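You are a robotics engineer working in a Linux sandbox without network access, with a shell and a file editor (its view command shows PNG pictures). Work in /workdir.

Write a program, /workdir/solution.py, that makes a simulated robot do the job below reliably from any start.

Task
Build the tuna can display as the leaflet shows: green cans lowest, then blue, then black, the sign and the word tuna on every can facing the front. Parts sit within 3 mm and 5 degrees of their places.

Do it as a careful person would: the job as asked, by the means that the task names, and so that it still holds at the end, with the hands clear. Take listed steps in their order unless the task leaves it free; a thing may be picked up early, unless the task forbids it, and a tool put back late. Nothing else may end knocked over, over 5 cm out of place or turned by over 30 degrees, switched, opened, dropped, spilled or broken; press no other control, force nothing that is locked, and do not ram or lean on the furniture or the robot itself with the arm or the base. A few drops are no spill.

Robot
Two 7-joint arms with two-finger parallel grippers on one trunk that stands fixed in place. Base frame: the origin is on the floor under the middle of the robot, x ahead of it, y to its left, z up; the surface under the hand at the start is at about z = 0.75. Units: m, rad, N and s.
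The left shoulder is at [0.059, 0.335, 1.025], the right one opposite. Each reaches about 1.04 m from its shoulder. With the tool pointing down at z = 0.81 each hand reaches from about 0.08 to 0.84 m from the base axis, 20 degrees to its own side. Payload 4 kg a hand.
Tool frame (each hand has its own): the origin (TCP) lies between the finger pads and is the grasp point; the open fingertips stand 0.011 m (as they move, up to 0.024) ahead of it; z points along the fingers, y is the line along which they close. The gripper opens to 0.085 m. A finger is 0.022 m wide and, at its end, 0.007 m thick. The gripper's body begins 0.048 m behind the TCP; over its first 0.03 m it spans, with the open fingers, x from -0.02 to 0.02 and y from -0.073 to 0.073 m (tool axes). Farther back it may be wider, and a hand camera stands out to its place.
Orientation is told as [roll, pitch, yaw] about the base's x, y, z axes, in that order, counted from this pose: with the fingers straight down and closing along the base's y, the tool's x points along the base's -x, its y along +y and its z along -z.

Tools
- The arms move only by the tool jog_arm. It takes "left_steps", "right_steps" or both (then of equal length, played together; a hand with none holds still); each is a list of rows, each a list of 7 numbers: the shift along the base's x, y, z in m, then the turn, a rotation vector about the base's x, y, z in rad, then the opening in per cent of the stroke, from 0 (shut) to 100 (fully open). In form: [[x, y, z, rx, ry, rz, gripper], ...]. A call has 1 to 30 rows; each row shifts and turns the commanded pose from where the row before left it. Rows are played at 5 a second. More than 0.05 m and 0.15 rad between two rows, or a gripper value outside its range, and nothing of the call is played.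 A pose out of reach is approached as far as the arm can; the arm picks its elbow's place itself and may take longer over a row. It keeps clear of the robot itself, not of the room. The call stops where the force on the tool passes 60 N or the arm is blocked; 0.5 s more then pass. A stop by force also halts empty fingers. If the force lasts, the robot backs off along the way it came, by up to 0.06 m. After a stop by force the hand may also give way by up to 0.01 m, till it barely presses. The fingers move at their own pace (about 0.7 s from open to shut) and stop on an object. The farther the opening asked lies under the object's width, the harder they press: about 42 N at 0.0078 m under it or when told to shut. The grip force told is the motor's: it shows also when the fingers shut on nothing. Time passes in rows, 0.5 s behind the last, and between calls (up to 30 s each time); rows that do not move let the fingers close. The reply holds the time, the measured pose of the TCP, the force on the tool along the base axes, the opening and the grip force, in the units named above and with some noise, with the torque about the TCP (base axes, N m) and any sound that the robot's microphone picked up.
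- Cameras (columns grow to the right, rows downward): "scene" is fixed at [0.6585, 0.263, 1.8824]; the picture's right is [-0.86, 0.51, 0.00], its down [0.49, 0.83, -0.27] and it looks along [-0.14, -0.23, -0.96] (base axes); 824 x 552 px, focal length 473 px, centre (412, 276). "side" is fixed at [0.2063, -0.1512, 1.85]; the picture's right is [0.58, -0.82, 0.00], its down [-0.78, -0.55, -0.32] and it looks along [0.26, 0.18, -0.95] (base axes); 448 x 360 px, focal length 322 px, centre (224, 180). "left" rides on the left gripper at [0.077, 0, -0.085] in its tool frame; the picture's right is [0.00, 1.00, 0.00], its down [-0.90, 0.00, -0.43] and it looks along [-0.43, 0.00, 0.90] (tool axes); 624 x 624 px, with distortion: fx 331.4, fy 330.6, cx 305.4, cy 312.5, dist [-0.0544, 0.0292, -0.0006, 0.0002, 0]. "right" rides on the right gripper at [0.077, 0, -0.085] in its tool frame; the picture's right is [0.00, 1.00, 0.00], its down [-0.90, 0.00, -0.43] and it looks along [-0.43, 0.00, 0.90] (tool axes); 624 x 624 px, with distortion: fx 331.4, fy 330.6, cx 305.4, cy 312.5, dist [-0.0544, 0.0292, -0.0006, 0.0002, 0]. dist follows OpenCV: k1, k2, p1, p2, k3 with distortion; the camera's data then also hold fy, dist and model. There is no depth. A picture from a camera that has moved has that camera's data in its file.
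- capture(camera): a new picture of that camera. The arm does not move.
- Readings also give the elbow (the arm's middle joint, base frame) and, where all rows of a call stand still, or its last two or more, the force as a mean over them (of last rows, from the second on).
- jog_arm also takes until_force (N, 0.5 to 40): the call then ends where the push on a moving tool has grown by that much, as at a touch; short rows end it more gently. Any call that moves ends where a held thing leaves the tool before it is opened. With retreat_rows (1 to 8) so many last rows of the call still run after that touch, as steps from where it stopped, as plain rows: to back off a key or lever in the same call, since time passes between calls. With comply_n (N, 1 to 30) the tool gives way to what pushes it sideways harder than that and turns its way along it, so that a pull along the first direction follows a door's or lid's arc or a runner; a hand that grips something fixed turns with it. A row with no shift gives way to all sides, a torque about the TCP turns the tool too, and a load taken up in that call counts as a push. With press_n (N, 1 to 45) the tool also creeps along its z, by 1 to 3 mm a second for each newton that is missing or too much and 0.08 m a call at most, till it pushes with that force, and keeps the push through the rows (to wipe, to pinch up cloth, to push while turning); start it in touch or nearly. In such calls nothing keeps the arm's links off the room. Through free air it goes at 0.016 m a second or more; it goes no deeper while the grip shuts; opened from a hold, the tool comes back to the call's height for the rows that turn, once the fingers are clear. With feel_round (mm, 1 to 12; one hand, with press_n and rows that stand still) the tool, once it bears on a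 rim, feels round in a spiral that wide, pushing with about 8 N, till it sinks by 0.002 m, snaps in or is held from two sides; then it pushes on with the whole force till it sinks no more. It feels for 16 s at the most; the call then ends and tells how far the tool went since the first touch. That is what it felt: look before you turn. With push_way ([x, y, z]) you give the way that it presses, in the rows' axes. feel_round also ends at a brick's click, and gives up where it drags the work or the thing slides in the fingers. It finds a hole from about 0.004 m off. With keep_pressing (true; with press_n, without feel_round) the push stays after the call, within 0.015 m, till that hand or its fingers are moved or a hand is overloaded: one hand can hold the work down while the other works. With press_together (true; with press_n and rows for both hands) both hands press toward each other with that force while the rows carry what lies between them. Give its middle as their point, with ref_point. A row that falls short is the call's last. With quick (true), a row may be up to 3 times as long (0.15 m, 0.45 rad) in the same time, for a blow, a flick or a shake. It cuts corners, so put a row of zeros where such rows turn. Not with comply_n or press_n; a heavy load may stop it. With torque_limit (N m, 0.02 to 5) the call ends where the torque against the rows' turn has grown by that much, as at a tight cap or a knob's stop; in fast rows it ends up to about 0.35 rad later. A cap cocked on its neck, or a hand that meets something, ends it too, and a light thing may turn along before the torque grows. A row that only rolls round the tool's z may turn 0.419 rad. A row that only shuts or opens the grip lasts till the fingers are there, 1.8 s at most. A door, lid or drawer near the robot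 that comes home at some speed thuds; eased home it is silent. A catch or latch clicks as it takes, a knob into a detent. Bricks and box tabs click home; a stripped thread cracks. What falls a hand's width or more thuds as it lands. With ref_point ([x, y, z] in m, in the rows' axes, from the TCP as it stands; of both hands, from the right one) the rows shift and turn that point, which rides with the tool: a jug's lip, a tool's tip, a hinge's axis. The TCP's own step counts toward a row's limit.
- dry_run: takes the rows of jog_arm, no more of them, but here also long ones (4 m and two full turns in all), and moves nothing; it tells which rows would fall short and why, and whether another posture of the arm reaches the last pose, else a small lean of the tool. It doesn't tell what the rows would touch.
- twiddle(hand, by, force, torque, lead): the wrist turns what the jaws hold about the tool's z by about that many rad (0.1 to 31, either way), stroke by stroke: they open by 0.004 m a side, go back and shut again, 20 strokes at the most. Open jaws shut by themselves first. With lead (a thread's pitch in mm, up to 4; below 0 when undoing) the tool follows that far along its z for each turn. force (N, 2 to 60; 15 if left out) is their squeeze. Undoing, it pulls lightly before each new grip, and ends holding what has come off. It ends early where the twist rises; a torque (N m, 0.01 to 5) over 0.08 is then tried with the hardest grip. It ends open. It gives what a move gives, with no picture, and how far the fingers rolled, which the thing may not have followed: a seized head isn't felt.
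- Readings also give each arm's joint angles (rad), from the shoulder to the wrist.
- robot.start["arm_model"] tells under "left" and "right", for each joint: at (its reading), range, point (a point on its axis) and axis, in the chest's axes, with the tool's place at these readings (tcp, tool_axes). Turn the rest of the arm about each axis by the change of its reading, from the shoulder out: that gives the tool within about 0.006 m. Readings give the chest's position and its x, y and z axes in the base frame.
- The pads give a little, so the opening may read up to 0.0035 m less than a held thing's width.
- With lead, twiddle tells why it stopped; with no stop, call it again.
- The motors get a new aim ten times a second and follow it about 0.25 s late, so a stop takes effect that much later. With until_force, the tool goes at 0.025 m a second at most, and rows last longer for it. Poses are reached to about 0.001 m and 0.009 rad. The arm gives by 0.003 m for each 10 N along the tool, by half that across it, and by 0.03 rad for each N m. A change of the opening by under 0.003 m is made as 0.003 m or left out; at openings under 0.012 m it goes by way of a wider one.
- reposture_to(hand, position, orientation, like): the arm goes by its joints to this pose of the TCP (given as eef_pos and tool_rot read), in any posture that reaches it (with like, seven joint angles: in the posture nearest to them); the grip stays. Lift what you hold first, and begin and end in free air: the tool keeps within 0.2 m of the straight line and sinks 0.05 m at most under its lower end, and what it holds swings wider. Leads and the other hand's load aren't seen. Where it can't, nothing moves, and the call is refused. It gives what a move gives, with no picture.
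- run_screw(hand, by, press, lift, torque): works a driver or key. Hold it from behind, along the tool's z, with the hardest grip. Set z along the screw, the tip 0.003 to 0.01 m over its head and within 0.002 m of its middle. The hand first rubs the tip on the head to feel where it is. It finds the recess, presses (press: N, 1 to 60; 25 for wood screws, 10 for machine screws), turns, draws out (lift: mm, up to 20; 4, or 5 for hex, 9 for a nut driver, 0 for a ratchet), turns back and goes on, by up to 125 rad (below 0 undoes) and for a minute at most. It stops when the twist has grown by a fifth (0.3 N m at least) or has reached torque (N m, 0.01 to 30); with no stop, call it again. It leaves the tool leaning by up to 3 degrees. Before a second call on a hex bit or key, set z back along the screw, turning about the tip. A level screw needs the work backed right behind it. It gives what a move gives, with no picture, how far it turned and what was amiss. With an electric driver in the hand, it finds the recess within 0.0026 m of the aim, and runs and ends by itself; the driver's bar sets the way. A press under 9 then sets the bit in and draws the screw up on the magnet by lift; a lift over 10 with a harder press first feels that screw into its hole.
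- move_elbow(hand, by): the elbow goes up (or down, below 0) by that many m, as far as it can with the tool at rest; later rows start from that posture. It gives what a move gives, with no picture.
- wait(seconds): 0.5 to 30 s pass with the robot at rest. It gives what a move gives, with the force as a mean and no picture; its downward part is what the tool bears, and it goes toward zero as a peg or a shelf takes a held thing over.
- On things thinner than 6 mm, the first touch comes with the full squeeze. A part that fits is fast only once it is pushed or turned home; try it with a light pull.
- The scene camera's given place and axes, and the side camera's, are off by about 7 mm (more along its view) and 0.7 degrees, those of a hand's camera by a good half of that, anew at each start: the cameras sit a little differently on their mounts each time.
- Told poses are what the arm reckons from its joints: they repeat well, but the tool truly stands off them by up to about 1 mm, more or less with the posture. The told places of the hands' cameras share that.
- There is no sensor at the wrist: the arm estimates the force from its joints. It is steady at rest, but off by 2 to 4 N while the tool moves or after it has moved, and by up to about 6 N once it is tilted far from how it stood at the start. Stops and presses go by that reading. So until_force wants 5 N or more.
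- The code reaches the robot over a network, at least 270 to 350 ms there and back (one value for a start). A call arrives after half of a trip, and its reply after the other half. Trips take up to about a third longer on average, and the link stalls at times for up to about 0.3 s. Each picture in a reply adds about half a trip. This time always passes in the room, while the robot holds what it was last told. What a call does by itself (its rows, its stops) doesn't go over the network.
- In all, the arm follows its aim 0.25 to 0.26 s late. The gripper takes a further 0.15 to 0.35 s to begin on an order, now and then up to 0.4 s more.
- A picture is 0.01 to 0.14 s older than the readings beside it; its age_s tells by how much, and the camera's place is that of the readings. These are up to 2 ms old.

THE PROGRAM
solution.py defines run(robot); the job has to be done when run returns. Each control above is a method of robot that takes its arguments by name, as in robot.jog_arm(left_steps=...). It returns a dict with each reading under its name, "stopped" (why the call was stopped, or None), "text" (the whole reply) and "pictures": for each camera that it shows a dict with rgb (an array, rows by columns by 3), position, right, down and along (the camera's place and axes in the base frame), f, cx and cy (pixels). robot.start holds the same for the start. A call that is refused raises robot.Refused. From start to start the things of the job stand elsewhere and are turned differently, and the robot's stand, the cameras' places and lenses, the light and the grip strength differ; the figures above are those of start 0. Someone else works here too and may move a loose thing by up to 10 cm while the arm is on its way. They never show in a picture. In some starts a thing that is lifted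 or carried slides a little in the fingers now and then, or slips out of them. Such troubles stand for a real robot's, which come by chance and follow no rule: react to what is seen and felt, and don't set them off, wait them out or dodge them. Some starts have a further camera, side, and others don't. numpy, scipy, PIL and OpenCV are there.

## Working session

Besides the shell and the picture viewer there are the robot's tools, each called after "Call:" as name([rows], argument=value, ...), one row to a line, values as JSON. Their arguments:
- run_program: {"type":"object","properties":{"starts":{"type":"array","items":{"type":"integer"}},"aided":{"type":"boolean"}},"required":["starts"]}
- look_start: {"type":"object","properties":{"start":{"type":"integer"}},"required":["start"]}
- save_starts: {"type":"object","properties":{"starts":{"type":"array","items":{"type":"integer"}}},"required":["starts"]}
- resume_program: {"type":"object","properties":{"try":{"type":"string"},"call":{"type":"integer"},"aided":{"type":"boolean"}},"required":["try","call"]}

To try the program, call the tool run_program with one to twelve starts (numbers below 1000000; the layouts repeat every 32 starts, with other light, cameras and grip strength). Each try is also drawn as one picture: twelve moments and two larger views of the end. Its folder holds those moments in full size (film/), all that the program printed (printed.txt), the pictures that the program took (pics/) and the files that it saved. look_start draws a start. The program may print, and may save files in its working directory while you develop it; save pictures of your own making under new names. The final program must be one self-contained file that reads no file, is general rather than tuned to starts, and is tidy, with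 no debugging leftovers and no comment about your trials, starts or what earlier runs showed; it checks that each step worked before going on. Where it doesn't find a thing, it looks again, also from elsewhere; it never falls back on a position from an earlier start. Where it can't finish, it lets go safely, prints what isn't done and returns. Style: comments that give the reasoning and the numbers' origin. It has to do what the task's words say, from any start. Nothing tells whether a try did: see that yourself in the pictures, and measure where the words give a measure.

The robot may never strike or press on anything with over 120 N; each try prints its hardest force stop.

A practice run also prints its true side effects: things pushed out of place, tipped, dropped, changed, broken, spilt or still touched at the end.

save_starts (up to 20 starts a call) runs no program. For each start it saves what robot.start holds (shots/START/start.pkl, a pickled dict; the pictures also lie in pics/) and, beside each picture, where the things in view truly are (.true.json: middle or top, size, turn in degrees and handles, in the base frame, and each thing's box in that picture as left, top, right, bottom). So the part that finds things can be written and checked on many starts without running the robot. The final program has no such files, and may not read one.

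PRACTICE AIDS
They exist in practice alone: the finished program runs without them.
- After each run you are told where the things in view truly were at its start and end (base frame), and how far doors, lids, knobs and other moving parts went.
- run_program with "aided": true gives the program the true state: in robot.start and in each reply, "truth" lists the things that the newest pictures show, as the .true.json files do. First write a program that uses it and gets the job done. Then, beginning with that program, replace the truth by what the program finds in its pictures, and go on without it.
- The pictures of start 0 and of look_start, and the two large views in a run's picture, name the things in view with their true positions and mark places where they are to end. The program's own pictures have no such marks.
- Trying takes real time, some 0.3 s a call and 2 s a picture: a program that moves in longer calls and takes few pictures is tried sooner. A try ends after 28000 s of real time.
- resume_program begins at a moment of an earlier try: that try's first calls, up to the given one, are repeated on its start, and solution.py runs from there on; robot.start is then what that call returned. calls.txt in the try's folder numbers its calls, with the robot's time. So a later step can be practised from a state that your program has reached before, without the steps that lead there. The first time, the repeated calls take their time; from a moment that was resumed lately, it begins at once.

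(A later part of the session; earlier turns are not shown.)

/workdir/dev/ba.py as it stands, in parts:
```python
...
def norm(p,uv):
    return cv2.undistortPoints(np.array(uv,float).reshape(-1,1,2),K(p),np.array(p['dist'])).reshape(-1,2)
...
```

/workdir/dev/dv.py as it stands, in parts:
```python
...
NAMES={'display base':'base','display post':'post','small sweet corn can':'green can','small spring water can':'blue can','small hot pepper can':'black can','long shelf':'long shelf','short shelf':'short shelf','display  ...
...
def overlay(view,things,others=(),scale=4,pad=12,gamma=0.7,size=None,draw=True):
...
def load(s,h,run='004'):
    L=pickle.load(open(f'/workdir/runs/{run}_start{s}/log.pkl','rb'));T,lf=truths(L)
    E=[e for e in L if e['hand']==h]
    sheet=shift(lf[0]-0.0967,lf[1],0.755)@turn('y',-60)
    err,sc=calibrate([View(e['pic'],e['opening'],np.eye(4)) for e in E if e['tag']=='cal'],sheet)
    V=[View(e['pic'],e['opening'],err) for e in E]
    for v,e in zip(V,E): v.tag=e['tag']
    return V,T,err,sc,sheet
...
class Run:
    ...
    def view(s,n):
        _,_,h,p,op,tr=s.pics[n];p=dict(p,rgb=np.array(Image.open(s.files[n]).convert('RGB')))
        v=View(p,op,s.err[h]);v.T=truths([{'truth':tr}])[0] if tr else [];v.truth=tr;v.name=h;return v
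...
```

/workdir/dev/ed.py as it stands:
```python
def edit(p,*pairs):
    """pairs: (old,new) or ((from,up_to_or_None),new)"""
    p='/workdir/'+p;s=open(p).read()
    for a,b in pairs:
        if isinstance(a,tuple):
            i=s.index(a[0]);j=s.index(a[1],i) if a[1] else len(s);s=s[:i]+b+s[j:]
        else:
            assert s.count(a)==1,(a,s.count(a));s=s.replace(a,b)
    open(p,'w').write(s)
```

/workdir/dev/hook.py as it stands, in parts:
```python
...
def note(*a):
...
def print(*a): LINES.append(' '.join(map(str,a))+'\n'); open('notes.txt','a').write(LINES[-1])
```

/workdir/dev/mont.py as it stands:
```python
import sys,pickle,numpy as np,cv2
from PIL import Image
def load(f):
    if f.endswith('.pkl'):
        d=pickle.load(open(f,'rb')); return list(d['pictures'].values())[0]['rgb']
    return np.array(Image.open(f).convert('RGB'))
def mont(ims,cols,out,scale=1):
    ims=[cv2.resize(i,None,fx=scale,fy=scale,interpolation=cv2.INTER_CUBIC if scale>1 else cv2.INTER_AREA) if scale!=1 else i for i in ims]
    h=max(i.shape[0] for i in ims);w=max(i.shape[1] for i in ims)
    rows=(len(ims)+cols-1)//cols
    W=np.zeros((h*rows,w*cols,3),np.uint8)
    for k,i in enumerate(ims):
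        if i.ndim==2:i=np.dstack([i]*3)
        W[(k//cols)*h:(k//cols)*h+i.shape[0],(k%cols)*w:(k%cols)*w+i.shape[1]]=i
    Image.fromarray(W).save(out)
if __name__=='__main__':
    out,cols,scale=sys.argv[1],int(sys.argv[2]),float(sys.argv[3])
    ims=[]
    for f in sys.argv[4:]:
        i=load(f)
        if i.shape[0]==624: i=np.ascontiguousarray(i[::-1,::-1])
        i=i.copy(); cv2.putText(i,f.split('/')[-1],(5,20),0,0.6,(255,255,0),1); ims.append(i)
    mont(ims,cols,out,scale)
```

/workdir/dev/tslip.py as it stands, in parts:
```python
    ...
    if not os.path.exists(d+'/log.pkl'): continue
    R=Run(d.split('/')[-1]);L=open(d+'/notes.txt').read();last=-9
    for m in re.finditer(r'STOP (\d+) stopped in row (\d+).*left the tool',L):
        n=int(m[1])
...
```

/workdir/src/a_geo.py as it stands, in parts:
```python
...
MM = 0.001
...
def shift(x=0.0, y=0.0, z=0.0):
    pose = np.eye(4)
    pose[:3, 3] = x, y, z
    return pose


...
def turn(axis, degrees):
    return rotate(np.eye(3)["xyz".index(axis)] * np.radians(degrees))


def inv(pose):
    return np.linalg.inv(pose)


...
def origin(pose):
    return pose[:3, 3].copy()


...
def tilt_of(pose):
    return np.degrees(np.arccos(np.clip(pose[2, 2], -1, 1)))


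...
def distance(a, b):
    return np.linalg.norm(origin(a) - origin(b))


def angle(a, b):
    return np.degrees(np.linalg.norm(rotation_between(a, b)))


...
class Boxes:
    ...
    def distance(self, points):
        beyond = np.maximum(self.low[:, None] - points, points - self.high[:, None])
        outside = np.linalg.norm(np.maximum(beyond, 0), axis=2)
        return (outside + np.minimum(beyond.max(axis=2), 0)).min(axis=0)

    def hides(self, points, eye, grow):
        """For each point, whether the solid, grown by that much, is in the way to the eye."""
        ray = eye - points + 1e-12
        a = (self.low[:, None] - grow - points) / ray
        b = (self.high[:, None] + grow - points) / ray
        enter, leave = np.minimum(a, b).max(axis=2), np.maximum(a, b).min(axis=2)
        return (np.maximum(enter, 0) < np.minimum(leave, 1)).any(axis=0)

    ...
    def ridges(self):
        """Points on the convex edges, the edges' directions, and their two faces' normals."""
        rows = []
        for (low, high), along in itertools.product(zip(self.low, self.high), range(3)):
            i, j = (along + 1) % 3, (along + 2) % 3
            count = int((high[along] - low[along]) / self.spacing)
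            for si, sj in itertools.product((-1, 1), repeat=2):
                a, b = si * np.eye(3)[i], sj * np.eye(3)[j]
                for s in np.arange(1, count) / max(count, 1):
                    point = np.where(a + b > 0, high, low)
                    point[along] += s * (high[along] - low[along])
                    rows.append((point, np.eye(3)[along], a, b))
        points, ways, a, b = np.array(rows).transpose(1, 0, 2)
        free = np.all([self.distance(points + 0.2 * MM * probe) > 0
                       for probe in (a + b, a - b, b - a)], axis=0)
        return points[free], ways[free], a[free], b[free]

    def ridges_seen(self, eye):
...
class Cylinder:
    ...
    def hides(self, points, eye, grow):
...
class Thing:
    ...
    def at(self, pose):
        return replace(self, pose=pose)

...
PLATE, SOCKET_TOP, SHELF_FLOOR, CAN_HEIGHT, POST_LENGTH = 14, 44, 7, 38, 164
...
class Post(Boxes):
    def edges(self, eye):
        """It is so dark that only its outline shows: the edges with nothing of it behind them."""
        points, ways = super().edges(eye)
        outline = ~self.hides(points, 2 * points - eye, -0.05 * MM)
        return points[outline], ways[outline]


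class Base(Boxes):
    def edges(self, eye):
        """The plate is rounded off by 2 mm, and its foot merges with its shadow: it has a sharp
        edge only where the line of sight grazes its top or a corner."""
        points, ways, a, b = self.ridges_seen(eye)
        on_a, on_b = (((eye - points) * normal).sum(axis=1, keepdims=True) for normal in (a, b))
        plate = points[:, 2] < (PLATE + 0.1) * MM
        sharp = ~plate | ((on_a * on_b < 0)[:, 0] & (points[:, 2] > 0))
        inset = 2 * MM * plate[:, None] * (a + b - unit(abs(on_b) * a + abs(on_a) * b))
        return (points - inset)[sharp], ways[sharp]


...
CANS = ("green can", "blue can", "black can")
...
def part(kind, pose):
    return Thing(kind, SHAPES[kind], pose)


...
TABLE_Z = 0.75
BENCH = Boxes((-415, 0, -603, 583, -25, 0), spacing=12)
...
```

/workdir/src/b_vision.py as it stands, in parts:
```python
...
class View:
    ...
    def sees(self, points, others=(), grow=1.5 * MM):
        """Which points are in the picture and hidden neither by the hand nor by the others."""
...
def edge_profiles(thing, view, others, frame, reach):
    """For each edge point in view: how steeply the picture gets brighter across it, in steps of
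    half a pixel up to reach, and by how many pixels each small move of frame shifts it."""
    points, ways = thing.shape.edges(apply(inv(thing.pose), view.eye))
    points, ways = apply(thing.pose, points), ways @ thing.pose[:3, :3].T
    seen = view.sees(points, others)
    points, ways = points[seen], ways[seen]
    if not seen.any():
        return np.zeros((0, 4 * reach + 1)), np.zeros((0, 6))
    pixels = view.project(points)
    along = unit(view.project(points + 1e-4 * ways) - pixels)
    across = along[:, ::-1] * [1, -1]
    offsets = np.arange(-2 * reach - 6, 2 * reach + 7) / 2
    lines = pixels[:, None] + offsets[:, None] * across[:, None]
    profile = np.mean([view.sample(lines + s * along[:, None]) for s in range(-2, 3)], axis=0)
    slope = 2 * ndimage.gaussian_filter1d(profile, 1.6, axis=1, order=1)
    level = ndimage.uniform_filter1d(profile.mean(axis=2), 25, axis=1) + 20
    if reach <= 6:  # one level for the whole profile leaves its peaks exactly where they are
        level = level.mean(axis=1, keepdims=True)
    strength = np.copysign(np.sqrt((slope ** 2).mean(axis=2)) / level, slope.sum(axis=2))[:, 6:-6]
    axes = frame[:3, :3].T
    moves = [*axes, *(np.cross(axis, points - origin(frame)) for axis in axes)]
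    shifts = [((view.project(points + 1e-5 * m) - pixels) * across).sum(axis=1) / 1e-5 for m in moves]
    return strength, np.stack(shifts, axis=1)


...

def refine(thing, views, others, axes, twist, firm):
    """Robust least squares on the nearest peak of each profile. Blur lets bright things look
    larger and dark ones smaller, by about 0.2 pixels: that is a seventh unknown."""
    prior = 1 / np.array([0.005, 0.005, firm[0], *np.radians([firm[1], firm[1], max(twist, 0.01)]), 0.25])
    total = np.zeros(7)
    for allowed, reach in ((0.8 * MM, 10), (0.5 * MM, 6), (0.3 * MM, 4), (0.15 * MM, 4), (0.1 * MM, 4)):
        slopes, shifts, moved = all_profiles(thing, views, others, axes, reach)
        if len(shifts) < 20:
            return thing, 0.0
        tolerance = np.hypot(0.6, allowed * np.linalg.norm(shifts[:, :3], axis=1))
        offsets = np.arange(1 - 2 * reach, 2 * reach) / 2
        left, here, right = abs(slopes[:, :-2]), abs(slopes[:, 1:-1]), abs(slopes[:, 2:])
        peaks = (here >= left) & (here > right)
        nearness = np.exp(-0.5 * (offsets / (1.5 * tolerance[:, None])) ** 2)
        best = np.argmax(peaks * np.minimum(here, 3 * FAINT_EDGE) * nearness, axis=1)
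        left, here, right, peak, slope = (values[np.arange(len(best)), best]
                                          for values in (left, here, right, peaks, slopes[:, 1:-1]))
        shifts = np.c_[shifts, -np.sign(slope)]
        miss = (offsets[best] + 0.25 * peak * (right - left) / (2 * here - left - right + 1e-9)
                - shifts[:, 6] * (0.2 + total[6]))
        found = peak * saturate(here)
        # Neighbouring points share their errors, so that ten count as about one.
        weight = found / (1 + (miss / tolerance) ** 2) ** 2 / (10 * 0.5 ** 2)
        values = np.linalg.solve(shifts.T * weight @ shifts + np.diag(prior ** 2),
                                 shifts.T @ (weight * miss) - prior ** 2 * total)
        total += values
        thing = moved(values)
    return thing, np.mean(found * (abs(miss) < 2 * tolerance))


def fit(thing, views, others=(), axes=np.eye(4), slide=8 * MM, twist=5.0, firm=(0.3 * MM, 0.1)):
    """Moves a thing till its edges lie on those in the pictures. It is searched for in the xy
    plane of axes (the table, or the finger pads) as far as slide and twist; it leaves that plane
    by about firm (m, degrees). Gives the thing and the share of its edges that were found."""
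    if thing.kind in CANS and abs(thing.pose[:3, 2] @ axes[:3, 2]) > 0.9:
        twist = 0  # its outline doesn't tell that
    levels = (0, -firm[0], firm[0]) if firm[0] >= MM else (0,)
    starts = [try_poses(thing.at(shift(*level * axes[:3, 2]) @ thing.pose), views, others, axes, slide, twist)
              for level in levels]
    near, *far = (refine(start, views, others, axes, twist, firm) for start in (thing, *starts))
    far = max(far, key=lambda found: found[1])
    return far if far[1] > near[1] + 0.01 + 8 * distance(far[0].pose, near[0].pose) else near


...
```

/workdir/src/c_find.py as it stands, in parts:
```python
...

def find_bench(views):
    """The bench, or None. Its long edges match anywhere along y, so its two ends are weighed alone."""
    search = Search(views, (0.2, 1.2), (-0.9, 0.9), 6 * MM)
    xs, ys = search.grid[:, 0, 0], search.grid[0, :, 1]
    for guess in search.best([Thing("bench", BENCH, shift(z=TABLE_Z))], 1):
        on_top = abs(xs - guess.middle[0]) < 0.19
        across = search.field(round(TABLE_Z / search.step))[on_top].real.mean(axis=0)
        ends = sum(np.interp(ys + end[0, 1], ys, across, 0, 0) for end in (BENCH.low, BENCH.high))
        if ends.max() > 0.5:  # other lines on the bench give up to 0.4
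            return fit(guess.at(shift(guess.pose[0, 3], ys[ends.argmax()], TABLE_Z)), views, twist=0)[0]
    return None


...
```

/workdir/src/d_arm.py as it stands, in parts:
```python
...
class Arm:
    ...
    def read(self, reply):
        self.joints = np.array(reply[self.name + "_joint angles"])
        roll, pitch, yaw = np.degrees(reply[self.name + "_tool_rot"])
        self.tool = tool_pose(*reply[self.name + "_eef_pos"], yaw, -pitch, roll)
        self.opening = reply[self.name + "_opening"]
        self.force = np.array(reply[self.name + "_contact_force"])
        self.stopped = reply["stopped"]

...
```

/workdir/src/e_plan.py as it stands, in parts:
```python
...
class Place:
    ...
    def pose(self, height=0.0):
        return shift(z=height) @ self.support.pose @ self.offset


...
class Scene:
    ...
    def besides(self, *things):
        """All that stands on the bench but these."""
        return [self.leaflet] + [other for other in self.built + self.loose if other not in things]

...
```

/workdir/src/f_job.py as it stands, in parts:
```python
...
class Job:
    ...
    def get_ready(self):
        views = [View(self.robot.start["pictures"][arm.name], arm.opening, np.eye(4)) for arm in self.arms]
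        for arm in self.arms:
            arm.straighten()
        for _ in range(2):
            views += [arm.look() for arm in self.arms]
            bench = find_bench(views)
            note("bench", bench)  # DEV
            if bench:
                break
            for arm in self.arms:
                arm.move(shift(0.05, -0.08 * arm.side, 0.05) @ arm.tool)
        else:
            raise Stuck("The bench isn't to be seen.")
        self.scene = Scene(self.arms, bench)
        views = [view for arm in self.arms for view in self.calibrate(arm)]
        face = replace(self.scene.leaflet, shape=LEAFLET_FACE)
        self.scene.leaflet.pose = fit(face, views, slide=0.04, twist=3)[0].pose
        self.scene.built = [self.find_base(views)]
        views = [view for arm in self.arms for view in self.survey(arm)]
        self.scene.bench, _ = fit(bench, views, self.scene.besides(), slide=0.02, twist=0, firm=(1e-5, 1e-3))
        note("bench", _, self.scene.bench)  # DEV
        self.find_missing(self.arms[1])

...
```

```bash
cd /workdir/dev && python3 - <<'E'
from ed import edit
edit('src/c_find.py',('''def find_bench(views):''','''def fit_bench(x, y, views, others=()):
    found, _ = fit(Thing("bench", BENCH, shift(x, y, TABLE_Z)), views, others, slide=0.015, twist=0)
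    return found.at(shift(*found.pose[:2, 3], TABLE_Z))


def find_bench(views):'''),
('''fit(guess.at(shift(guess.pose[0, 3], ys[ends.argmax()], TABLE_Z)), views, twist=0)[0]''','''fit_bench(guess.pose[0, 3], ys[ends.argmax()], views)'''))
edit('src/f_job.py',('''        self.scene.bench, _ = fit(bench, views, self.scene.besides(), slide=0.02, twist=0, firm=(1e-5, 1e-3))
        note("bench", _, self.scene.bench)  # DEV
''','''        self.scene.bench = fit_bench(*bench.pose[:2, 3], views, self.scene.besides())
        note("bench", self.scene.bench)  # DEV
'''))
E
cat > theld.py <<'E'
# held fits: from the transfer's median grip, with and without slides
from dv import *
import b_vision
def transfers(prefix):
    for d in sorted(glob.glob(f'/workdir/runs/{prefix}*')):
        R=Run(d.split('/')[-1]);cur=[]
        for e in R.states+[(0,0,'PLAN')]:
            if e[2]=='PLAN':
                if cur: yield R,cur
                cur=[]
            if e[2]=='held' and e[7][0][0] not in CANS: cur.append(e)
if __name__=='__main__':
    D=[]
    for R,E in transfers('01[2-9]'):
        rows=[]
        for e in E:
            v=R.view(e[1]);t=part(*e[7][0]);tr=[u for u in v.truth if NAMES.get(u['name'])==t.kind]
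            if tr and tr[0]['tilt']%180<4 or tr and tr[0]['tilt']>176: rows.append((e[1],v,t,np.array(tr[0]['centre']),[part(*b) for b in e[4]]))
        good=[r for r in rows if np.linalg.norm(r[2].middle-r[3])<2.2*MM and tilt_of(r[2].pose)<3]
        if not good: continue
        g=good[len(good)//2];H=inv(g[1].tool)@g[2].pose
        for n,v,t,c,b in rows[:7]:
            if np.linalg.norm(t.at(v.tool@H).middle-c)<3*MM: v.rgb=v.rgb.astype(np.uint8);D.append((R.dir[-7:],n,v,t.at(v.tool@H),c,b))
    pickle.dump(D,open('held.pkl','wb'));print(Counter(d[3].kind for d in D))
E
python3 theld.py
cat > theld2.py <<'E'
from dv import *
from multiprocessing import Pool
D=pickle.load(open('held.pkl','rb'))
def one(i):
    name,n,v,t,c,b=D[i];v.rgb=v.rgb.astype(np.float32);t=part(t.kind,t.pose);out=[]
    pads=v.tool@turn('x',90)
    for m in (shift(),shift(z=.008),pads@turn('z',4)@shift(.002)@inv(pads)):
        f,q=fit(t.at(m@t.pose),[v],[part(x.kind,x.pose) for x in b],pads,0.015,8,(0.5*MM,0.4))
        out.append([np.linalg.norm(f.middle-t.middle)*1000,angle(f.pose,t.pose),q])
    for sw in (25,-25):
        out.append([0,0,fit(t.at(pads@turn('z',sw)@inv(pads)@t.pose),[v],[],pads,0.015,8,(0.5*MM,0.4))[1]])
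    return out
if __name__=='__main__':
    A=np.array(Pool(6).map(one,range(len(D))));K=np.array([d[3].kind for d in D])
    for k in sorted(set(K)):
        a=A[K==k]
        for j in range(3): print(k,j,'dist',np.percentile(a[:,j,0],[50,90,100]),'ang',np.percentile(a[:,j,1],[50,90,100]),'q',np.percentile(a[:,j,2],[0,10,50]),'bad',(a[:,j,0]>2.5).sum(),len(a))
        print('  swung q',np.percentile(a[:,3,2],[50,90,100]),np.percentile(a[:,4,2],[50,90,100]))
    print([(d[0],d[1],d[3].kind) for d,a in zip(D,A) if a[0,0]>2.5])
E
nproc; OMP_NUM_THREADS=1 OPENBLAS_NUM_THREADS=1 python3 theld2.py
```

```text
Counter({'long shelf': 117, 'sign': 105, 'short shelf': 66, 'post': 49})
2
long shelf 0 dist [0.18 0.51 0.99] ang [0.09 0.29 1.17] q [0.59 0.63 0.7 ] bad 0 117
long shelf 1 dist [ 0.23  0.65 10.36] ang [0.1  0.33 1.45] q [0.58 0.63 0.7 ] bad 5 117
long shelf 2 dist [ 0.27  0.65 10.51] ang [0.11 0.3  1.45] q [0.58 0.63 0.7 ] bad 5 117
  swung q [0.43 0.49 0.55] [0.73 0.84 0.93]
post 0 dist [0.1  1.67 4.43] ang [0.07 0.29 0.38] q [0.9  0.94 0.97] bad 1 49
post 1 dist [2.37 8.   8.46] ang [0.08 0.31 0.38] q [0.87 0.93 0.97] bad 24 49
post 2 dist [ 1.12  4.   10.03] ang [0.13 0.25 0.69] q [0.87 0.94 0.97] bad 6 49
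  swung q [0.71 0.81 0.92] [0.5  0.78 0.88]
short shelf 0 dist [0.08 0.43 2.05] ang [0.1  0.61 1.44] q [0.67 0.71 0.76] bad 0 66
short shelf 1 dist [ 0.09  0.36 10.15] ang [0.11 0.59 3.96] q [0.65 0.7  0.74] bad 5 66
short shelf 2 dist [0.1  0.96 2.22] ang [0.12 0.62 1.76] q [0.66 0.7  0.75] bad 0 66
  swung q [0.47 0.54 0.58] [0.45 0.63 0.68]
sign 0 dist [0.04 0.1  1.55] ang [0.07 0.19 0.73] q [0.73 0.83 0.88] bad 0 105
sign 1 dist [0.04 0.09 1.56] ang [0.06 0.2  0.73] q [0.7  0.83 0.88] bad 0 105
sign 2 dist [0.05 0.11 1.55] ang [0.07 0.2  0.7 ] q [0.76 0.83 0.88] bad 0 105
  swung q [0.42 0.48 0.61] [0.35 0.44 0.53]
[('start37', 131, 'post')]
```

```bash
cd /workdir/dev && sed -i "s/for m in (shift(),shift(z=.008)/for m in (pads@turn('x',.6)@turn('y',.6*(-1)**i)@shift(0,0,.0007*(-1)**(i\/\/2))@inv(pads),shift(z=.008)/; s/Pool(6)/Pool(2)/; s/for sw in (25,-25)/for sw in (25,)/; s/,np.percentile(a\[:,4,2\],\[50,90,100\])//" theld2.py && export OMP_NUM_THREADS=1 OPENBLAS_NUM_THREADS=1 && python3 theld2.py | grep " 0 dist\|start" && python3 - <<'E'
from ed import edit
edit('src/b_vision.py',('''    seen = view.sees(points, others)
    points, ways = points[seen], ways[seen]
''','''    seen = view.sees(points, others)
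    seen[seen] = view.sees(2 * points[seen] - view.eye)  # the fingers behind have edges of their own
    points, ways = points[seen], ways[seen]
'''))
edit('src/a_geo.py',('''        outline = ~self.hides(points, 2 * points - eye, -0.05 * MM)
        return points[outline], ways[outline]''','''        outline = ~self.hides(points, 2 * points - eye, -0.05 * MM)
        counts = outline * np.where(ways[:, 2], 1, 3)  # only its short ends tell a shift lengthwise
        return points.repeat(counts, axis=0), ways.repeat(counts, axis=0)'''))
E
python3 theld2.py
```

```text
long shelf 0 dist [0.4  2.76 3.39] ang [0.46 1.03 1.93] q [0.5  0.58 0.68] bad 20 117
post 0 dist [ 1.02  5.72 10.08] ang [0.89 4.22 9.48] q [0.61 0.72 0.95] bad 13 49
short shelf 0 dist [0.14 1.36 3.2 ] ang [0.2  1.36 1.8 ] q [0.6  0.68 0.75] bad 4 66
sign 0 dist [0.19 1.24 3.63] ang [0.36 0.75 1.63] q [0.49 0.73 0.86] bad 2 105
[('_start1', 88, 'post'), ('_start1', 714, 'sign'), ('_start2', 88, 'post'), ('_start2', 395, 'short shelf'), ('_start3', 95, 'post'), ('_start3', 421, 'short shelf'), ('_start6', 497, 'short shelf'), ('_start8', 88, 'post'), ('_start8', 233, 'long shelf'), ('_start8', 237, 'long shelf'), ('_start8', 452, 'sign'), ('start10', 137, 'post'), ('start10', 535, 'short shelf'), ('start11', 119, 'post'), ('start11', 282, 'long shelf'), ('start11', 350, 'long shelf'), ('start11', 450, 'long shelf'), ('start11', 521, 'long shelf'), ('start11', 587, 'long shelf'), ('start11', 655, 'long shelf'), ('start12', 152, 'post'), ('start13', 111, 'post'), ('start13', 122, 'post'), ('start13', 313, 'long shelf'), ('start14', 325, 'long shelf'), ('start15', 120, 'post'), ('start37', 131, 'post'), ('start37', 137, 'post'), ('start39', 111, 'post'), ('start39', 278, 'long shelf'), ('start39', 282, 'long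 shelf'), ('start39', 343, 'long shelf'), ('start39', 425, 'long shelf'), ('start39', 429, 'long shelf'), ('start39', 557, 'long shelf'), ('start39', 630, 'long shelf'), ('start39', 634, 'long shelf'), ('start39', 703, 'long shelf'), ('start39', 773, 'long shelf')]
long shelf 0 dist [0.41 2.74 3.39] ang [0.47 1.02 1.52] q [0.5  0.58 0.68] bad 22 117
long shelf 1 dist [ 0.22  0.7  10.64] ang [0.11 0.35 1.49] q [0.58 0.63 0.7 ] bad 6 117
long shelf 2 dist [ 0.25  0.65 10.53] ang [0.11 0.29 2.18] q [0.55 0.63 0.7 ] bad 5 117
  swung q [0.42 0.5  0.55]
post 0 dist [ 1.03  5.77 10.01] ang [0.89 4.79 9.24] q [0.6  0.73 0.94] bad 13 49
post 1 dist [4.48 8.   8.  ] ang [0.08 0.31 0.38] q [0.91 0.94 0.97] bad 28 49
post 2 dist [ 1.12  7.12 10.88] ang [0.13 0.27 0.69] q [0.89 0.91 0.97] bad 7 49
  swung q [0.57 0.85 0.9 ]
short shelf 0 dist [0.16 1.37 3.21] ang [0.21 1.36 2.48] q [0.61 0.68 0.75] bad 4 66
short shelf 1 dist [0.09 0.37 7.74] ang [0.11 0.61 4.16] q [0.66 0.7  0.74] bad 5 66
short shelf 2 dist [0.09 0.97 2.25] ang [0.11 0.63 1.82] q [0.67 0.7  0.74] bad 0 66
  swung q [0.46 0.53 0.57]
sign 0 dist [0.19 1.37 6.74] ang [0.37 0.81 1.56] q [0.58 0.69 0.87] bad 2 105
sign 1 dist [ 0.05  7.45 28.28] ang [0.07 0.42 4.17] q [0.38 0.56 0.88] bad 14 105
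sign 2 dist [0.05 0.12 1.66] ang [0.07 0.19 1.64] q [0.7  0.82 0.89] bad 0 105
  swung q [0.41 0.53 0.63]
[('_start1', 88, 'post'), ('_start1', 714, 'sign'), ('_start2', 88, 'post'), ('_start2', 249, 'long shelf'), ('_start2', 395, 'short shelf'), ('_start2', 516, 'sign'), ('_start3', 95, 'post'), ('_start3', 421, 'short shelf'), ('_start6', 497, 'short shelf'), ('_start8', 88, 'post'), ('_start8', 233, 'long shelf'), ('_start8', 237, 'long shelf'), ('start10', 137, 'post'), ('start10', 535, 'short shelf'), ('start11', 119, 'post'), ('start11', 282, 'long shelf'), ('start11', 350, 'long shelf'), ('start11', 450, 'long shelf'), ('start11', 521, 'long shelf'), ('start11', 587, 'long shelf'), ('start11', 655, 'long shelf'), ('start12', 152, 'post'), ('start12', 395, 'long shelf'), ('start13', 111, 'post'), ('start13', 122, 'post'), ('start13', 313, 'long shelf'), ('start14', 325, 'long shelf'), ('start15', 120, 'post'), ('start37', 131, 'post'), ('start37', 137, 'post'), ('start39', 111, 'post'), ('start39', 278, 'long shelf'), ('start39', 282, 'long shelf'), ('start39', 343, 'long shelf'), ('start39', 425, 'long shelf'), ('start39', 429, 'long shelf'), ('start39', 557, 'long shelf'), ('start39', 561, 'long shelf'), ('start39', 630, 'long shelf'), ('start39', 703, 'long shelf'), ('start39', 773, 'long shelf')]
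```

```bash
cd /workdir/dev && export OMP_NUM_THREADS=1 OPENBLAS_NUM_THREADS=1 && python3 - <<'E'
from ed import edit
edit('src/b_vision.py',('''    seen[seen] = view.sees(2 * points[seen] - view.eye)  # the fingers behind have edges of their own
''',''),('def refine(thing, views, others, axes, twist, firm):','def refine(thing, views, others, axes, slide, twist, firm):'),
('np.array([0.005, 0.005, firm[0]','np.array([*[min(slide, 5 * MM)] * 2, firm[0]'),
('refine(start, views, others, axes, twist, firm)','refine(start, views, others, axes, slide, twist, firm)'))
edit('src/a_geo.py',('''        counts = outline * np.where(ways[:, 2], 1, 3)  # only its short ends tell a shift lengthwise
        return points.repeat(counts, axis=0), ways.repeat(counts, axis=0)''','''        return points[outline], ways[outline]'''))
edit('dev/theld2.py',("""        f,q=fit(t.at(m@t.pose),[v],[part(x.kind,x.pose) for x in b],pads,0.015,8,(0.5*MM,0.4))
""","""        oth=[part(x.kind,x.pose) for x in b]
        f,q=fit(t.at(m@P@t.pose),[v],oth,pads,MM,0.7,(MM,0.7))
        f,q=fit(f,[v],oth,pads,0.015,8,(0.5*MM,0.4))
"""),("for m in (pads@turn('x',.6)@turn('y',.6*(-1)**i)@shift(0,0,.0007*(-1)**(i//2))@inv(pads),","P=pads@turn('x',.6)@turn('y',.6*(-1)**i)@shift(0,0,.0007*(-1)**(i//2))@inv(pads)\n    for m in (shift(),"),("if a[0,0]>2.5])","if a[0,0]>2.5][:8])"))
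E
python3 theld2.py
```

```text
long shelf 0 dist [0.39 2.76 3.36] ang [0.18 1.08 1.48] q [0.53 0.62 0.7 ] bad 18 117
long shelf 1 dist [ 2.37  4.35 10.54] ang [0.87 1.32 3.07] q [0.49 0.6  0.67] bad 50 117
long shelf 2 dist [2.82 3.71 8.51] ang [1.04 1.62 3.83] q [0.34 0.57 0.67] bad 81 117
  swung q [0.43 0.49 0.55]
post 0 dist [0.19 1.66 2.27] ang [0.79 0.89 1.04] q [0.92 0.95 0.97] bad 0 49
post 1 dist [3.79 8.02 8.59] ang [0.8  0.89 1.05] q [0.86 0.93 0.97] bad 25 49
post 2 dist [1.09 2.25 5.64] ang [0.76 0.89 2.38] q [0.91 0.94 0.97] bad 2 49
  swung q [0.71 0.81 0.92]
short shelf 0 dist [0.08 0.45 2.05] ang [0.11 0.54 1.71] q [0.67 0.71 0.76] bad 0 66
short shelf 1 dist [ 0.27  3.04 16.51] ang [0.38 1.88 2.13] q [0.51 0.62 0.73] bad 21 66
short shelf 2 dist [1.54 3.01 3.68] ang [1.42 2.21 2.96] q [0.54 0.6  0.7 ] bad 25 66
  swung q [0.47 0.54 0.58]
sign 0 dist [0.06 0.11 1.55] ang [0.1  0.34 0.83] q [0.79 0.83 0.88] bad 0 105
sign 1 dist [ 0.89  8.92 14.4 ] ang [0.63 2.24 5.05] q [0.4  0.53 0.71] bad 46 105
sign 2 dist [0.14 0.95 2.33] ang [0.29 0.59 3.07] q [0.4  0.8  0.87] bad 0 105
  swung q [0.42 0.48 0.61]
[('_start2', 249, 'long shelf'), ('_start3', 313, 'long shelf'), ('_start6', 321, 'long shelf'), ('_start8', 233, 'long shelf'), ('start11', 277, 'long shelf'), ('start11', 512, 'long shelf'), ('start11', 521, 'long shelf'), ('start11', 587, 'long shelf')]
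```

```bash
cd /workdir/dev && cat > t8.py <<'E'
from theld2 import *
ims=[]
for i,d in enumerate(D):
    if (d[0],d[1]) in [('_start2', 249), ('start11', 277),('_start6',321)]:
        name,n,v,t,c,b=d;v.rgb=v.rgb.astype(np.float32);t=part(t.kind,t.pose);pads=v.tool@turn('x',90)
        P=pads@turn('x',.6)@turn('y',.6*(-1)**i)@shift(0,0,.0007*(-1)**(i//2))@inv(pads)
        f,q=fit(t.at(P@t.pose),[v],[],pads,MM,0.7,(MM,0.7));g,q2=fit(f,[v],[],pads,0.015,8,(0.5*MM,0.4));h,q3=fit(t,[v],[],pads,MM,.7,(0.5*MM,0.4))
        print(name,[((x.middle-c)*1000,round(k,2)) for x,k in((f,q),(g,q2),(h,q3))])
        ims+=[overlay(v,[x],size=760,pad=20,gamma=1.5) for x in (g,h)]
mont(ims,2,'m.png',1)
E
python3 t8.py
```

```text
_start2 [(array([ 0.28, -1.9 , -1.21]), np.float32(0.57)), (array([ 0.94, -2.27, -1.44]), np.float32(0.62)), (array([-1.22, -1.11, -0.28]), np.float32(0.62))]
_start6 [(array([ 2.05, -2.83, -2.8 ]), np.float32(0.69)), (array([ 2.12, -2.87, -2.81]), np.float32(0.68)), (array([-0.41, -1.66, -1.64]), np.float32(0.72))]
start11 [(array([ 1.74, -2.42, -1.71]), np.float32(0.73)), (array([ 1.86, -2.38, -1.77]), np.float32(0.73)), (array([-0.14, -0.65, -0.6 ]), np.float32(0.73))]
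```

View /workdir/dev/m.png

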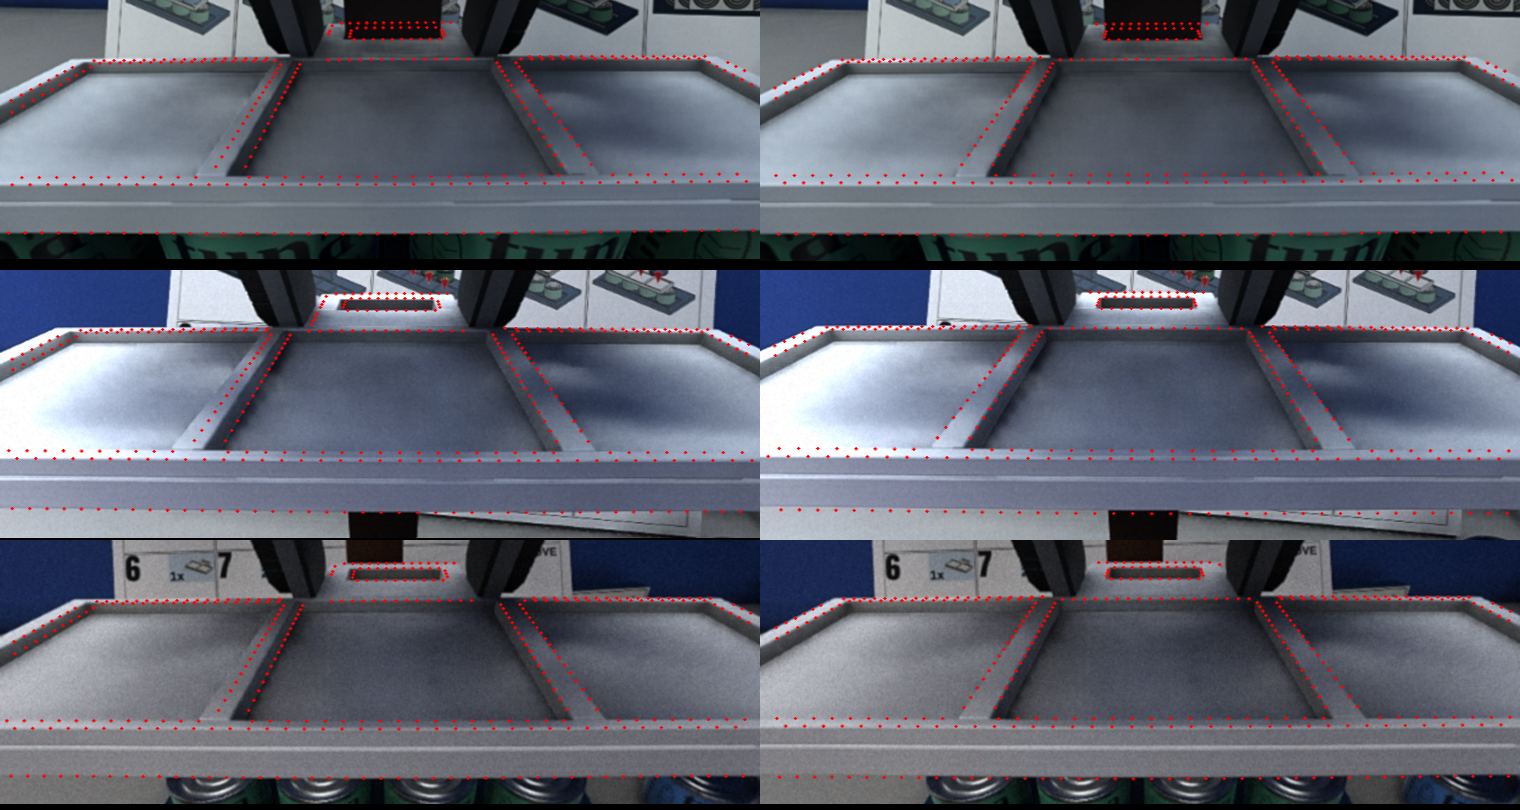

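```bash
cd /workdir/dev && export OMP_NUM_THREADS=1 OPENBLAS_NUM_THREADS=1 && cat > tsup.py <<'E'
# support and pick fits of box-shaped parts from perturbed starts; scatter and error to the truth
from dv import *
from multiprocessing import Pool
def build():
    D=[]
    for d in sorted(glob.glob('/workdir/runs/01[23]*')):
        R=Run(d.split('/')[-1]);k=0;pk=Counter()
        for e in R.states:
            if e[2] not in('support','pick') or e[7][0][0] in CANS: continue
            t=part(*e[7][0]);k+=1;pk[t.kind]+=e[2]=='pick'
            if e[2]=='support' and k%5 or e[2]=='pick' and (pk[t.kind]>1 or 'shelf' not in t.kind): continue
            ns=[n for n in R.pics if n<=e[1]][-(3 if e[2]=='pick' else 1):];V=[R.view(n) for n in ns]
            tr=[u for u in V[-1].T if u.kind==t.kind]
            oth=[o for o in (part(*b) for b in e[4]+e[5]) if o.kind!=t.kind]
            for v in V: v.rgb=v.rgb.astype(np.uint8);v.T=None
            if tr and distance(tr[0].pose,t.pose)<.005: D.append((e[2],t.kind,t.pose,V,[(o.kind,o.pose) for o in oth],tr[0].middle))
    pickle.dump(D,open('sup.pkl','wb'))
if not os.path.exists('sup.pkl'): build()
D=pickle.load(open('sup.pkl','rb'))
def one(i):
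    tag,k,P,V,oth,c=D[i];oth=[part(*o) for o in oth];rng=np.random.default_rng(i)
    for v in V: v.rgb=v.rgb.astype(np.float32)
    F=[fit(part(k,shift(*rng.normal(0,1,3)*[1.3*MM,1.3*MM,.7*MM])@P@turn('z',rng.normal(0,.5))),V,oth,slide=4*MM,twist=3,firm=(MM,0.2)) for _ in range(2)]
    return [np.linalg.norm(F[0][0].middle-F[1][0].middle)*1000,np.linalg.norm(F[0][0].middle-c)*1000,F[0][1],*(origin(inv(P)@F[0][0].pose)*1000)]
if __name__=='__main__':
    A=np.array(Pool(2).map(one,range(len(D))));K=np.array([d[0]+' '+d[1] for d in D])
    for k in sorted(set(K)):
        a=A[K==k];print(k,len(a),'scatter',np.percentile(a[:,0],[50,90,100]),'err',np.percentile(a[:,1],[50,90,100]),'q',np.percentile(a[:,2],[0,10,50]),'vs run',np.median(a[:,3:],axis=0))
E
python3 tsup.py; python3 - <<'E'
from ed import edit
edit('src/a_geo.py',('''        """Points on the convex edges, the edges' directions, and their two faces' normals."""''','''        """Points on the edges, the edges' directions, and their two faces' normals."""'''),
('''        free = np.all([self.distance(points + 0.2 * MM * probe) > 0
                       for probe in (a + b, a - b, b - a)], axis=0)
        return points[free], ways[free], a[free], b[free]
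''','''        beyond, by_a, by_b = (self.distance(points + 0.2 * MM * probe) > 0 for probe in (a + b, a - b, b - a))
        convex, concave = beyond & by_a & by_b, ~beyond & (by_a != by_b)
        a[~by_a] *= -1
        b[~by_b] *= -1
        return [values[convex | concave] for values in (points, ways, a, b)]
'''),
('''        plate = points[:, 2] < (PLATE + 0.1) * MM
''','''        plate = (points[:, 2] < (PLATE + 0.1) * MM) & (self.distance(points + [0, 0, MM]) > 0.1 * MM)
        plate |= points[:, 2] < (PLATE - 0.1) * MM
'''))
E
python3 tsup.py; python3 theld2.py | grep -v "^sign\|^post"
```

```text
pick long shelf 12 scatter [0.06 0.23 0.29] err [1.59 2.21 3.05] q [0.75 0.76 0.8 ] vs run [0.01 0.   0.01]
pick short shelf 11 scatter [0.03 0.11 0.2 ] err [0.79 1.58 2.02] q [0.79 0.81 0.86] vs run [ 0.  0. -0.]
support base 46 scatter [0.12 0.45 2.24] err [1.31 2.04 3.05] q [0.69 0.8  0.86] vs run [-0.05  0.01  0.1 ]
support long shelf 24 scatter [0.16 0.34 1.01] err [1.26 2.08 3.09] q [0.73 0.8  0.89] vs run [ 0.01  0.03 -0.01]
support short shelf 12 scatter [0.37 0.86 2.83] err [1.1  2.28 2.61] q [0.82 0.83 0.87] vs run [-0.01 -0.01 -0.  ]
pick long shelf 12 scatter [0.08 0.17 0.19] err [1.57 2.04 3.08] q [0.73 0.73 0.77] vs run [-0.01  0.03  0.08]
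pick short shelf 11 scatter [0.07 0.26 0.27] err [0.75 1.55 2.03] q [0.73 0.77 0.79] vs run [0.03 0.   0.03]
support base 46 scatter [0.11 0.38 0.61] err [1.31 1.92 3.09] q [0.72 0.77 0.86] vs run [0.05 0.03 0.13]
support long shelf 24 scatter [0.17 0.51 1.  ] err [1.21 2.24 3.06] q [0.68 0.76 0.88] vs run [0.   0.05 0.06]
support short shelf 12 scatter [0.41 1.07 5.54] err [1.13 2.54 4.59] q [0.81 0.81 0.84] vs run [ 0.02 -0.09 -0.06]
long shelf 0 dist [0.34 1.11 3.33] ang [0.15 1.09 1.43] q [0.57 0.61 0.69] bad 8 117
long shelf 1 dist [2.21 3.71 7.68] ang [0.98 1.4  2.55] q [0.47 0.55 0.64] bad 52 117
long shelf 2 dist [2.55 3.16 8.93] ang [1.   1.49 3.12] q [0.35 0.57 0.64] bad 65 117
  swung q [0.42 0.47 0.53]
  swung q [0.71 0.81 0.92]
short shelf 0 dist [0.13 0.67 2.05] ang [0.16 0.81 1.66] q [0.61 0.66 0.72] bad 0 66
short shelf 1 dist [0.35 2.68 7.79] ang [0.38 1.84 2.47] q [0.5  0.6  0.69] bad 11 66
short shelf 2 dist [0.94 3.02 4.57] ang [0.83 2.14 3.94] q [0.5  0.57 0.66] bad 14 66
  swung q [0.45 0.5  0.54]
  swung q [0.42 0.48 0.61]
[('_start2', 249, 'long shelf'), ('start14', 325, 'long shelf'), ('start39', 278, 'long shelf'), ('start39', 343, 'long shelf'), ('start39', 425, 'long shelf'), ('start39', 557, 'long shelf'), ('start39', 769, 'long shelf'), ('start39', 786, 'long shelf')]
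```

```bash
cd /workdir/dev && export OMP_NUM_THREADS=1 OPENBLAS_NUM_THREADS=1 && python3 - <<'E'
from ed import edit
edit('src/b_vision.py',('''    far = max(far, key=lambda found: found[1])
    return far if far[1] > near[1] + 0.01 + 8 * distance(far[0].pose, near[0].pose) else near
''','''    return likelier(near, max(far, key=lambda found: found[1]))
'''),('''def fit(thing''','''def likelier(near, far):
    """One of two fits. The farther one is from the expected one, the better it has to be."""
    return far if far[1] > near[1] + 0.01 + 8 * distance(far[0].pose, near[0].pose) else near


def fit(thing'''))
edit('dev/theld2.py',("""        f,q=fit(t.at(m@P@t.pose),[v],oth,pads,MM,0.7,(MM,0.7))
        f,q=fit(f,[v],oth,pads,0.015,8,(0.5*MM,0.4))
""","""        g=t.at(m@P@t.pose)
        f,q=likelier(fit(g,[v],oth,g.pose,1.5*MM,1,(MM,0.7)),fit(g,[v],oth,pads,0.015,8,(0.5*MM,0.4)))
        P=pads@turn('x',.2)@turn('y',.2*(-1)**i)@shift(0,0,.0002*(-1)**(i//2))@inv(pads)
"""))
E
python3 theld2.py | grep -v swung
```

```text
long shelf 0 dist [0.34 0.79 3.12] ang [0.17 0.49 1.15] q [0.54 0.6  0.7 ] bad 2 117
long shelf 1 dist [0.33 0.69 0.95] ang [0.14 0.34 1.15] q [0.57 0.62 0.69] bad 0 117
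long shelf 2 dist [0.33 0.74 2.02] ang [0.15 0.35 3.07] q [0.58 0.62 0.69] bad 0 117
post 0 dist [0.18 1.1  1.99] ang [0.74 0.84 0.91] q [0.94 0.95 0.97] bad 0 49
post 1 dist [4.26 8.   9.  ] ang [0.27 0.31 0.41] q [0.84 0.93 0.97] bad 27 49
post 2 dist [1.32 2.49 8.52] ang [0.29 3.39 3.92] q [0.87 0.93 0.97] bad 5 49
short shelf 0 dist [0.13 0.48 2.01] ang [0.15 0.66 1.62] q [0.61 0.68 0.72] bad 0 66
short shelf 1 dist [0.18 0.58 6.83] ang [0.2  0.78 1.6 ] q [0.58 0.65 0.71] bad 1 66
short shelf 2 dist [0.16 0.57 2.04] ang [0.2  0.83 2.15] q [0.62 0.66 0.71] bad 0 66
sign 0 dist [0.07 0.18 1.56] ang [0.14 0.38 0.73] q [0.79 0.84 0.88] bad 0 105
sign 1 dist [0.06 0.1  1.64] ang [0.11 0.26 1.08] q [0.6  0.83 0.88] bad 0 105
sign 2 dist [0.06 0.14 1.55] ang [0.12 0.28 3.74] q [0.68 0.83 0.88] bad 0 105
[('start39', 490, 'long shelf'), ('start39', 786, 'long shelf')]
```

```bash
cd /workdir/dev && cat tslip.py; for r in 009 010 011 012 013; do grep -l "left the tool" ../runs/${r}_*/notes.txt 2>/dev/null; done | wc -l; cat > tslip2.py <<'E'
from dv import *
import re
for d in sorted(glob.glob('/workdir/runs/'+sys.argv[1]+'*')):
    if not os.path.exists(d+'/notes.txt'): continue
    N=[(int(m[1]),m[2]) for m in re.finditer(r'STOP (\d+) stopped in row (\d+).*left the tool',open(d+'/notes.txt').read())]
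    if not N: continue
    R=Run(d.split('/')[-1]);T={int(l.split()[0]):float(l.split()[1]) for l in open(d+'/calls.txt') if l[0].isdigit()}
    for n,row in N:
        g=[e for e in R.states if e[2]=='gripped' and e[1]<n][-1];p=[e for e in R.states if e[2]=='pick' and e[1]<n][-1];t=part(*p[7][0])
        before=[u for m in R.pics if m<n for u in R.pics[m][5] or []]
        m=[m for m in R.pics if m>n];v=R.view(m[0])
        new=[u for k in m[:4] for u in R.pics[k][5] or [] if u['name'] in NAMES and not any(b['name']==u['name'] and np.linalg.norm(np.subtract(b['centre'],u['centre']))<.002 for b in before)]
        new={(u['name'],round(u['centre'][0],2),round(u['centre'][1],2)):u for u in new}
        print(d[-11:],t.kind,f'{T[n]-T[g[1]]:.1f}s after grip, row',row,'tool-pick',(origin(v.tool)-t.middle)*1000//1,[(NAMES[u['name']],((u['centre']-t.middle)*1000).round(),u['tilt']) for u in new.values()])
E
python3 tslip2.py 01 2>&1 | cut -c1-220
```

```text
from dv import *
import re
for d in sorted(glob.glob(f'/workdir/runs/{sys.argv[1]}*')):
    if not os.path.exists(d+'/log.pkl'): continue
    R=Run(d.split('/')[-1]);L=open(d+'/notes.txt').read();last=-9
    for m in re.finditer(r'STOP (\d+) stopped in row (\d+).*left the tool',L):
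        n=int(m[1])
        if n-last<6: continue
        last=n;pk=[e for e in R.states if e[2]=='pick' and e[1]<n][-1];t=part(*pk[7][0]);k=min(k for k in R.pics if k>n);v=R.view(k)
        tt=re.findall(r'^(\d+)/\d+ t(\d+)',L,re.M);out=''
        known=[o for o in R.state(pk[1]).loose+R.state(pk[1]).built if distance(o.pose,t.pose)>.01]
        for j in [j for j in R.pics if j>n][:6]:
            U=[u for u in R.pics[j][5] or [] if NAMES.get(u['name'])==t.kind and min(np.linalg.norm(o.middle-u['centre']) for o in known)>.01]
            if U: out=f"{U[0]['centre']} tilt {U[0]['tilt']}"
        print(d.split('/')[-1],n,'pic',k,t.kind,'calls after pick',n-pk[1],'row',m[2],'from',np.round(t.middle*1000),'tool',np.round(origin(v.tool)*1000),'->',out)
4
/012_start1 green can 2.3s after grip, row 4 tool-pick [-3. -1. 66.] [('green can', array([-6., 14., -0.]), 0)]
/012_start1 green can 6.7s after grip, row 1 tool-pick [-27. -78. 160.] []
/012_start1 blue can 6.1s after grip, row 15 tool-pick [  1. 245. 185.] [('blue can', array([ -2., 204.,   1.]), 0)]
/012_start6 green can 4.3s after grip, row 10 tool-pick [ -10. -209.   66.] [('green can', array([  -6., -126.,    1.]), 0)]
/012_start6 green can 1.6s after grip, row 4 tool-pick [ 1.  0. 65.] []
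/012_start6 long shelf 4.8s after grip, row 11 tool-pick [ -36. -114.  219.] [('long shelf', array([-27., -78.,   1.]), 0)]
/012_start6 blue can 1.7s after grip, row 4 tool-pick [-3.  0. 66.] [('blue can', array([-4., -5., -0.]), 0)]
013_start12 green can 1.8s after grip, row 5 tool-pick [ 2.  0. 61.] []
013_start12 black can 4.9s after grip, row 9 tool-pick [-23.  89. 182.] [('black can', array([-2., 74., -0.]), 0)]
013_start13 green can 4.4s after grip, row 7 tool-pick [ -16. -116.   71.] [('green can', array([ -7., -58.,   0.]), 0)]
013_start13 blue can 1.7s after grip, row 4 tool-pick [-3.  1. 71.] [('blue can', array([5., 3., 1.]), 0)]
```

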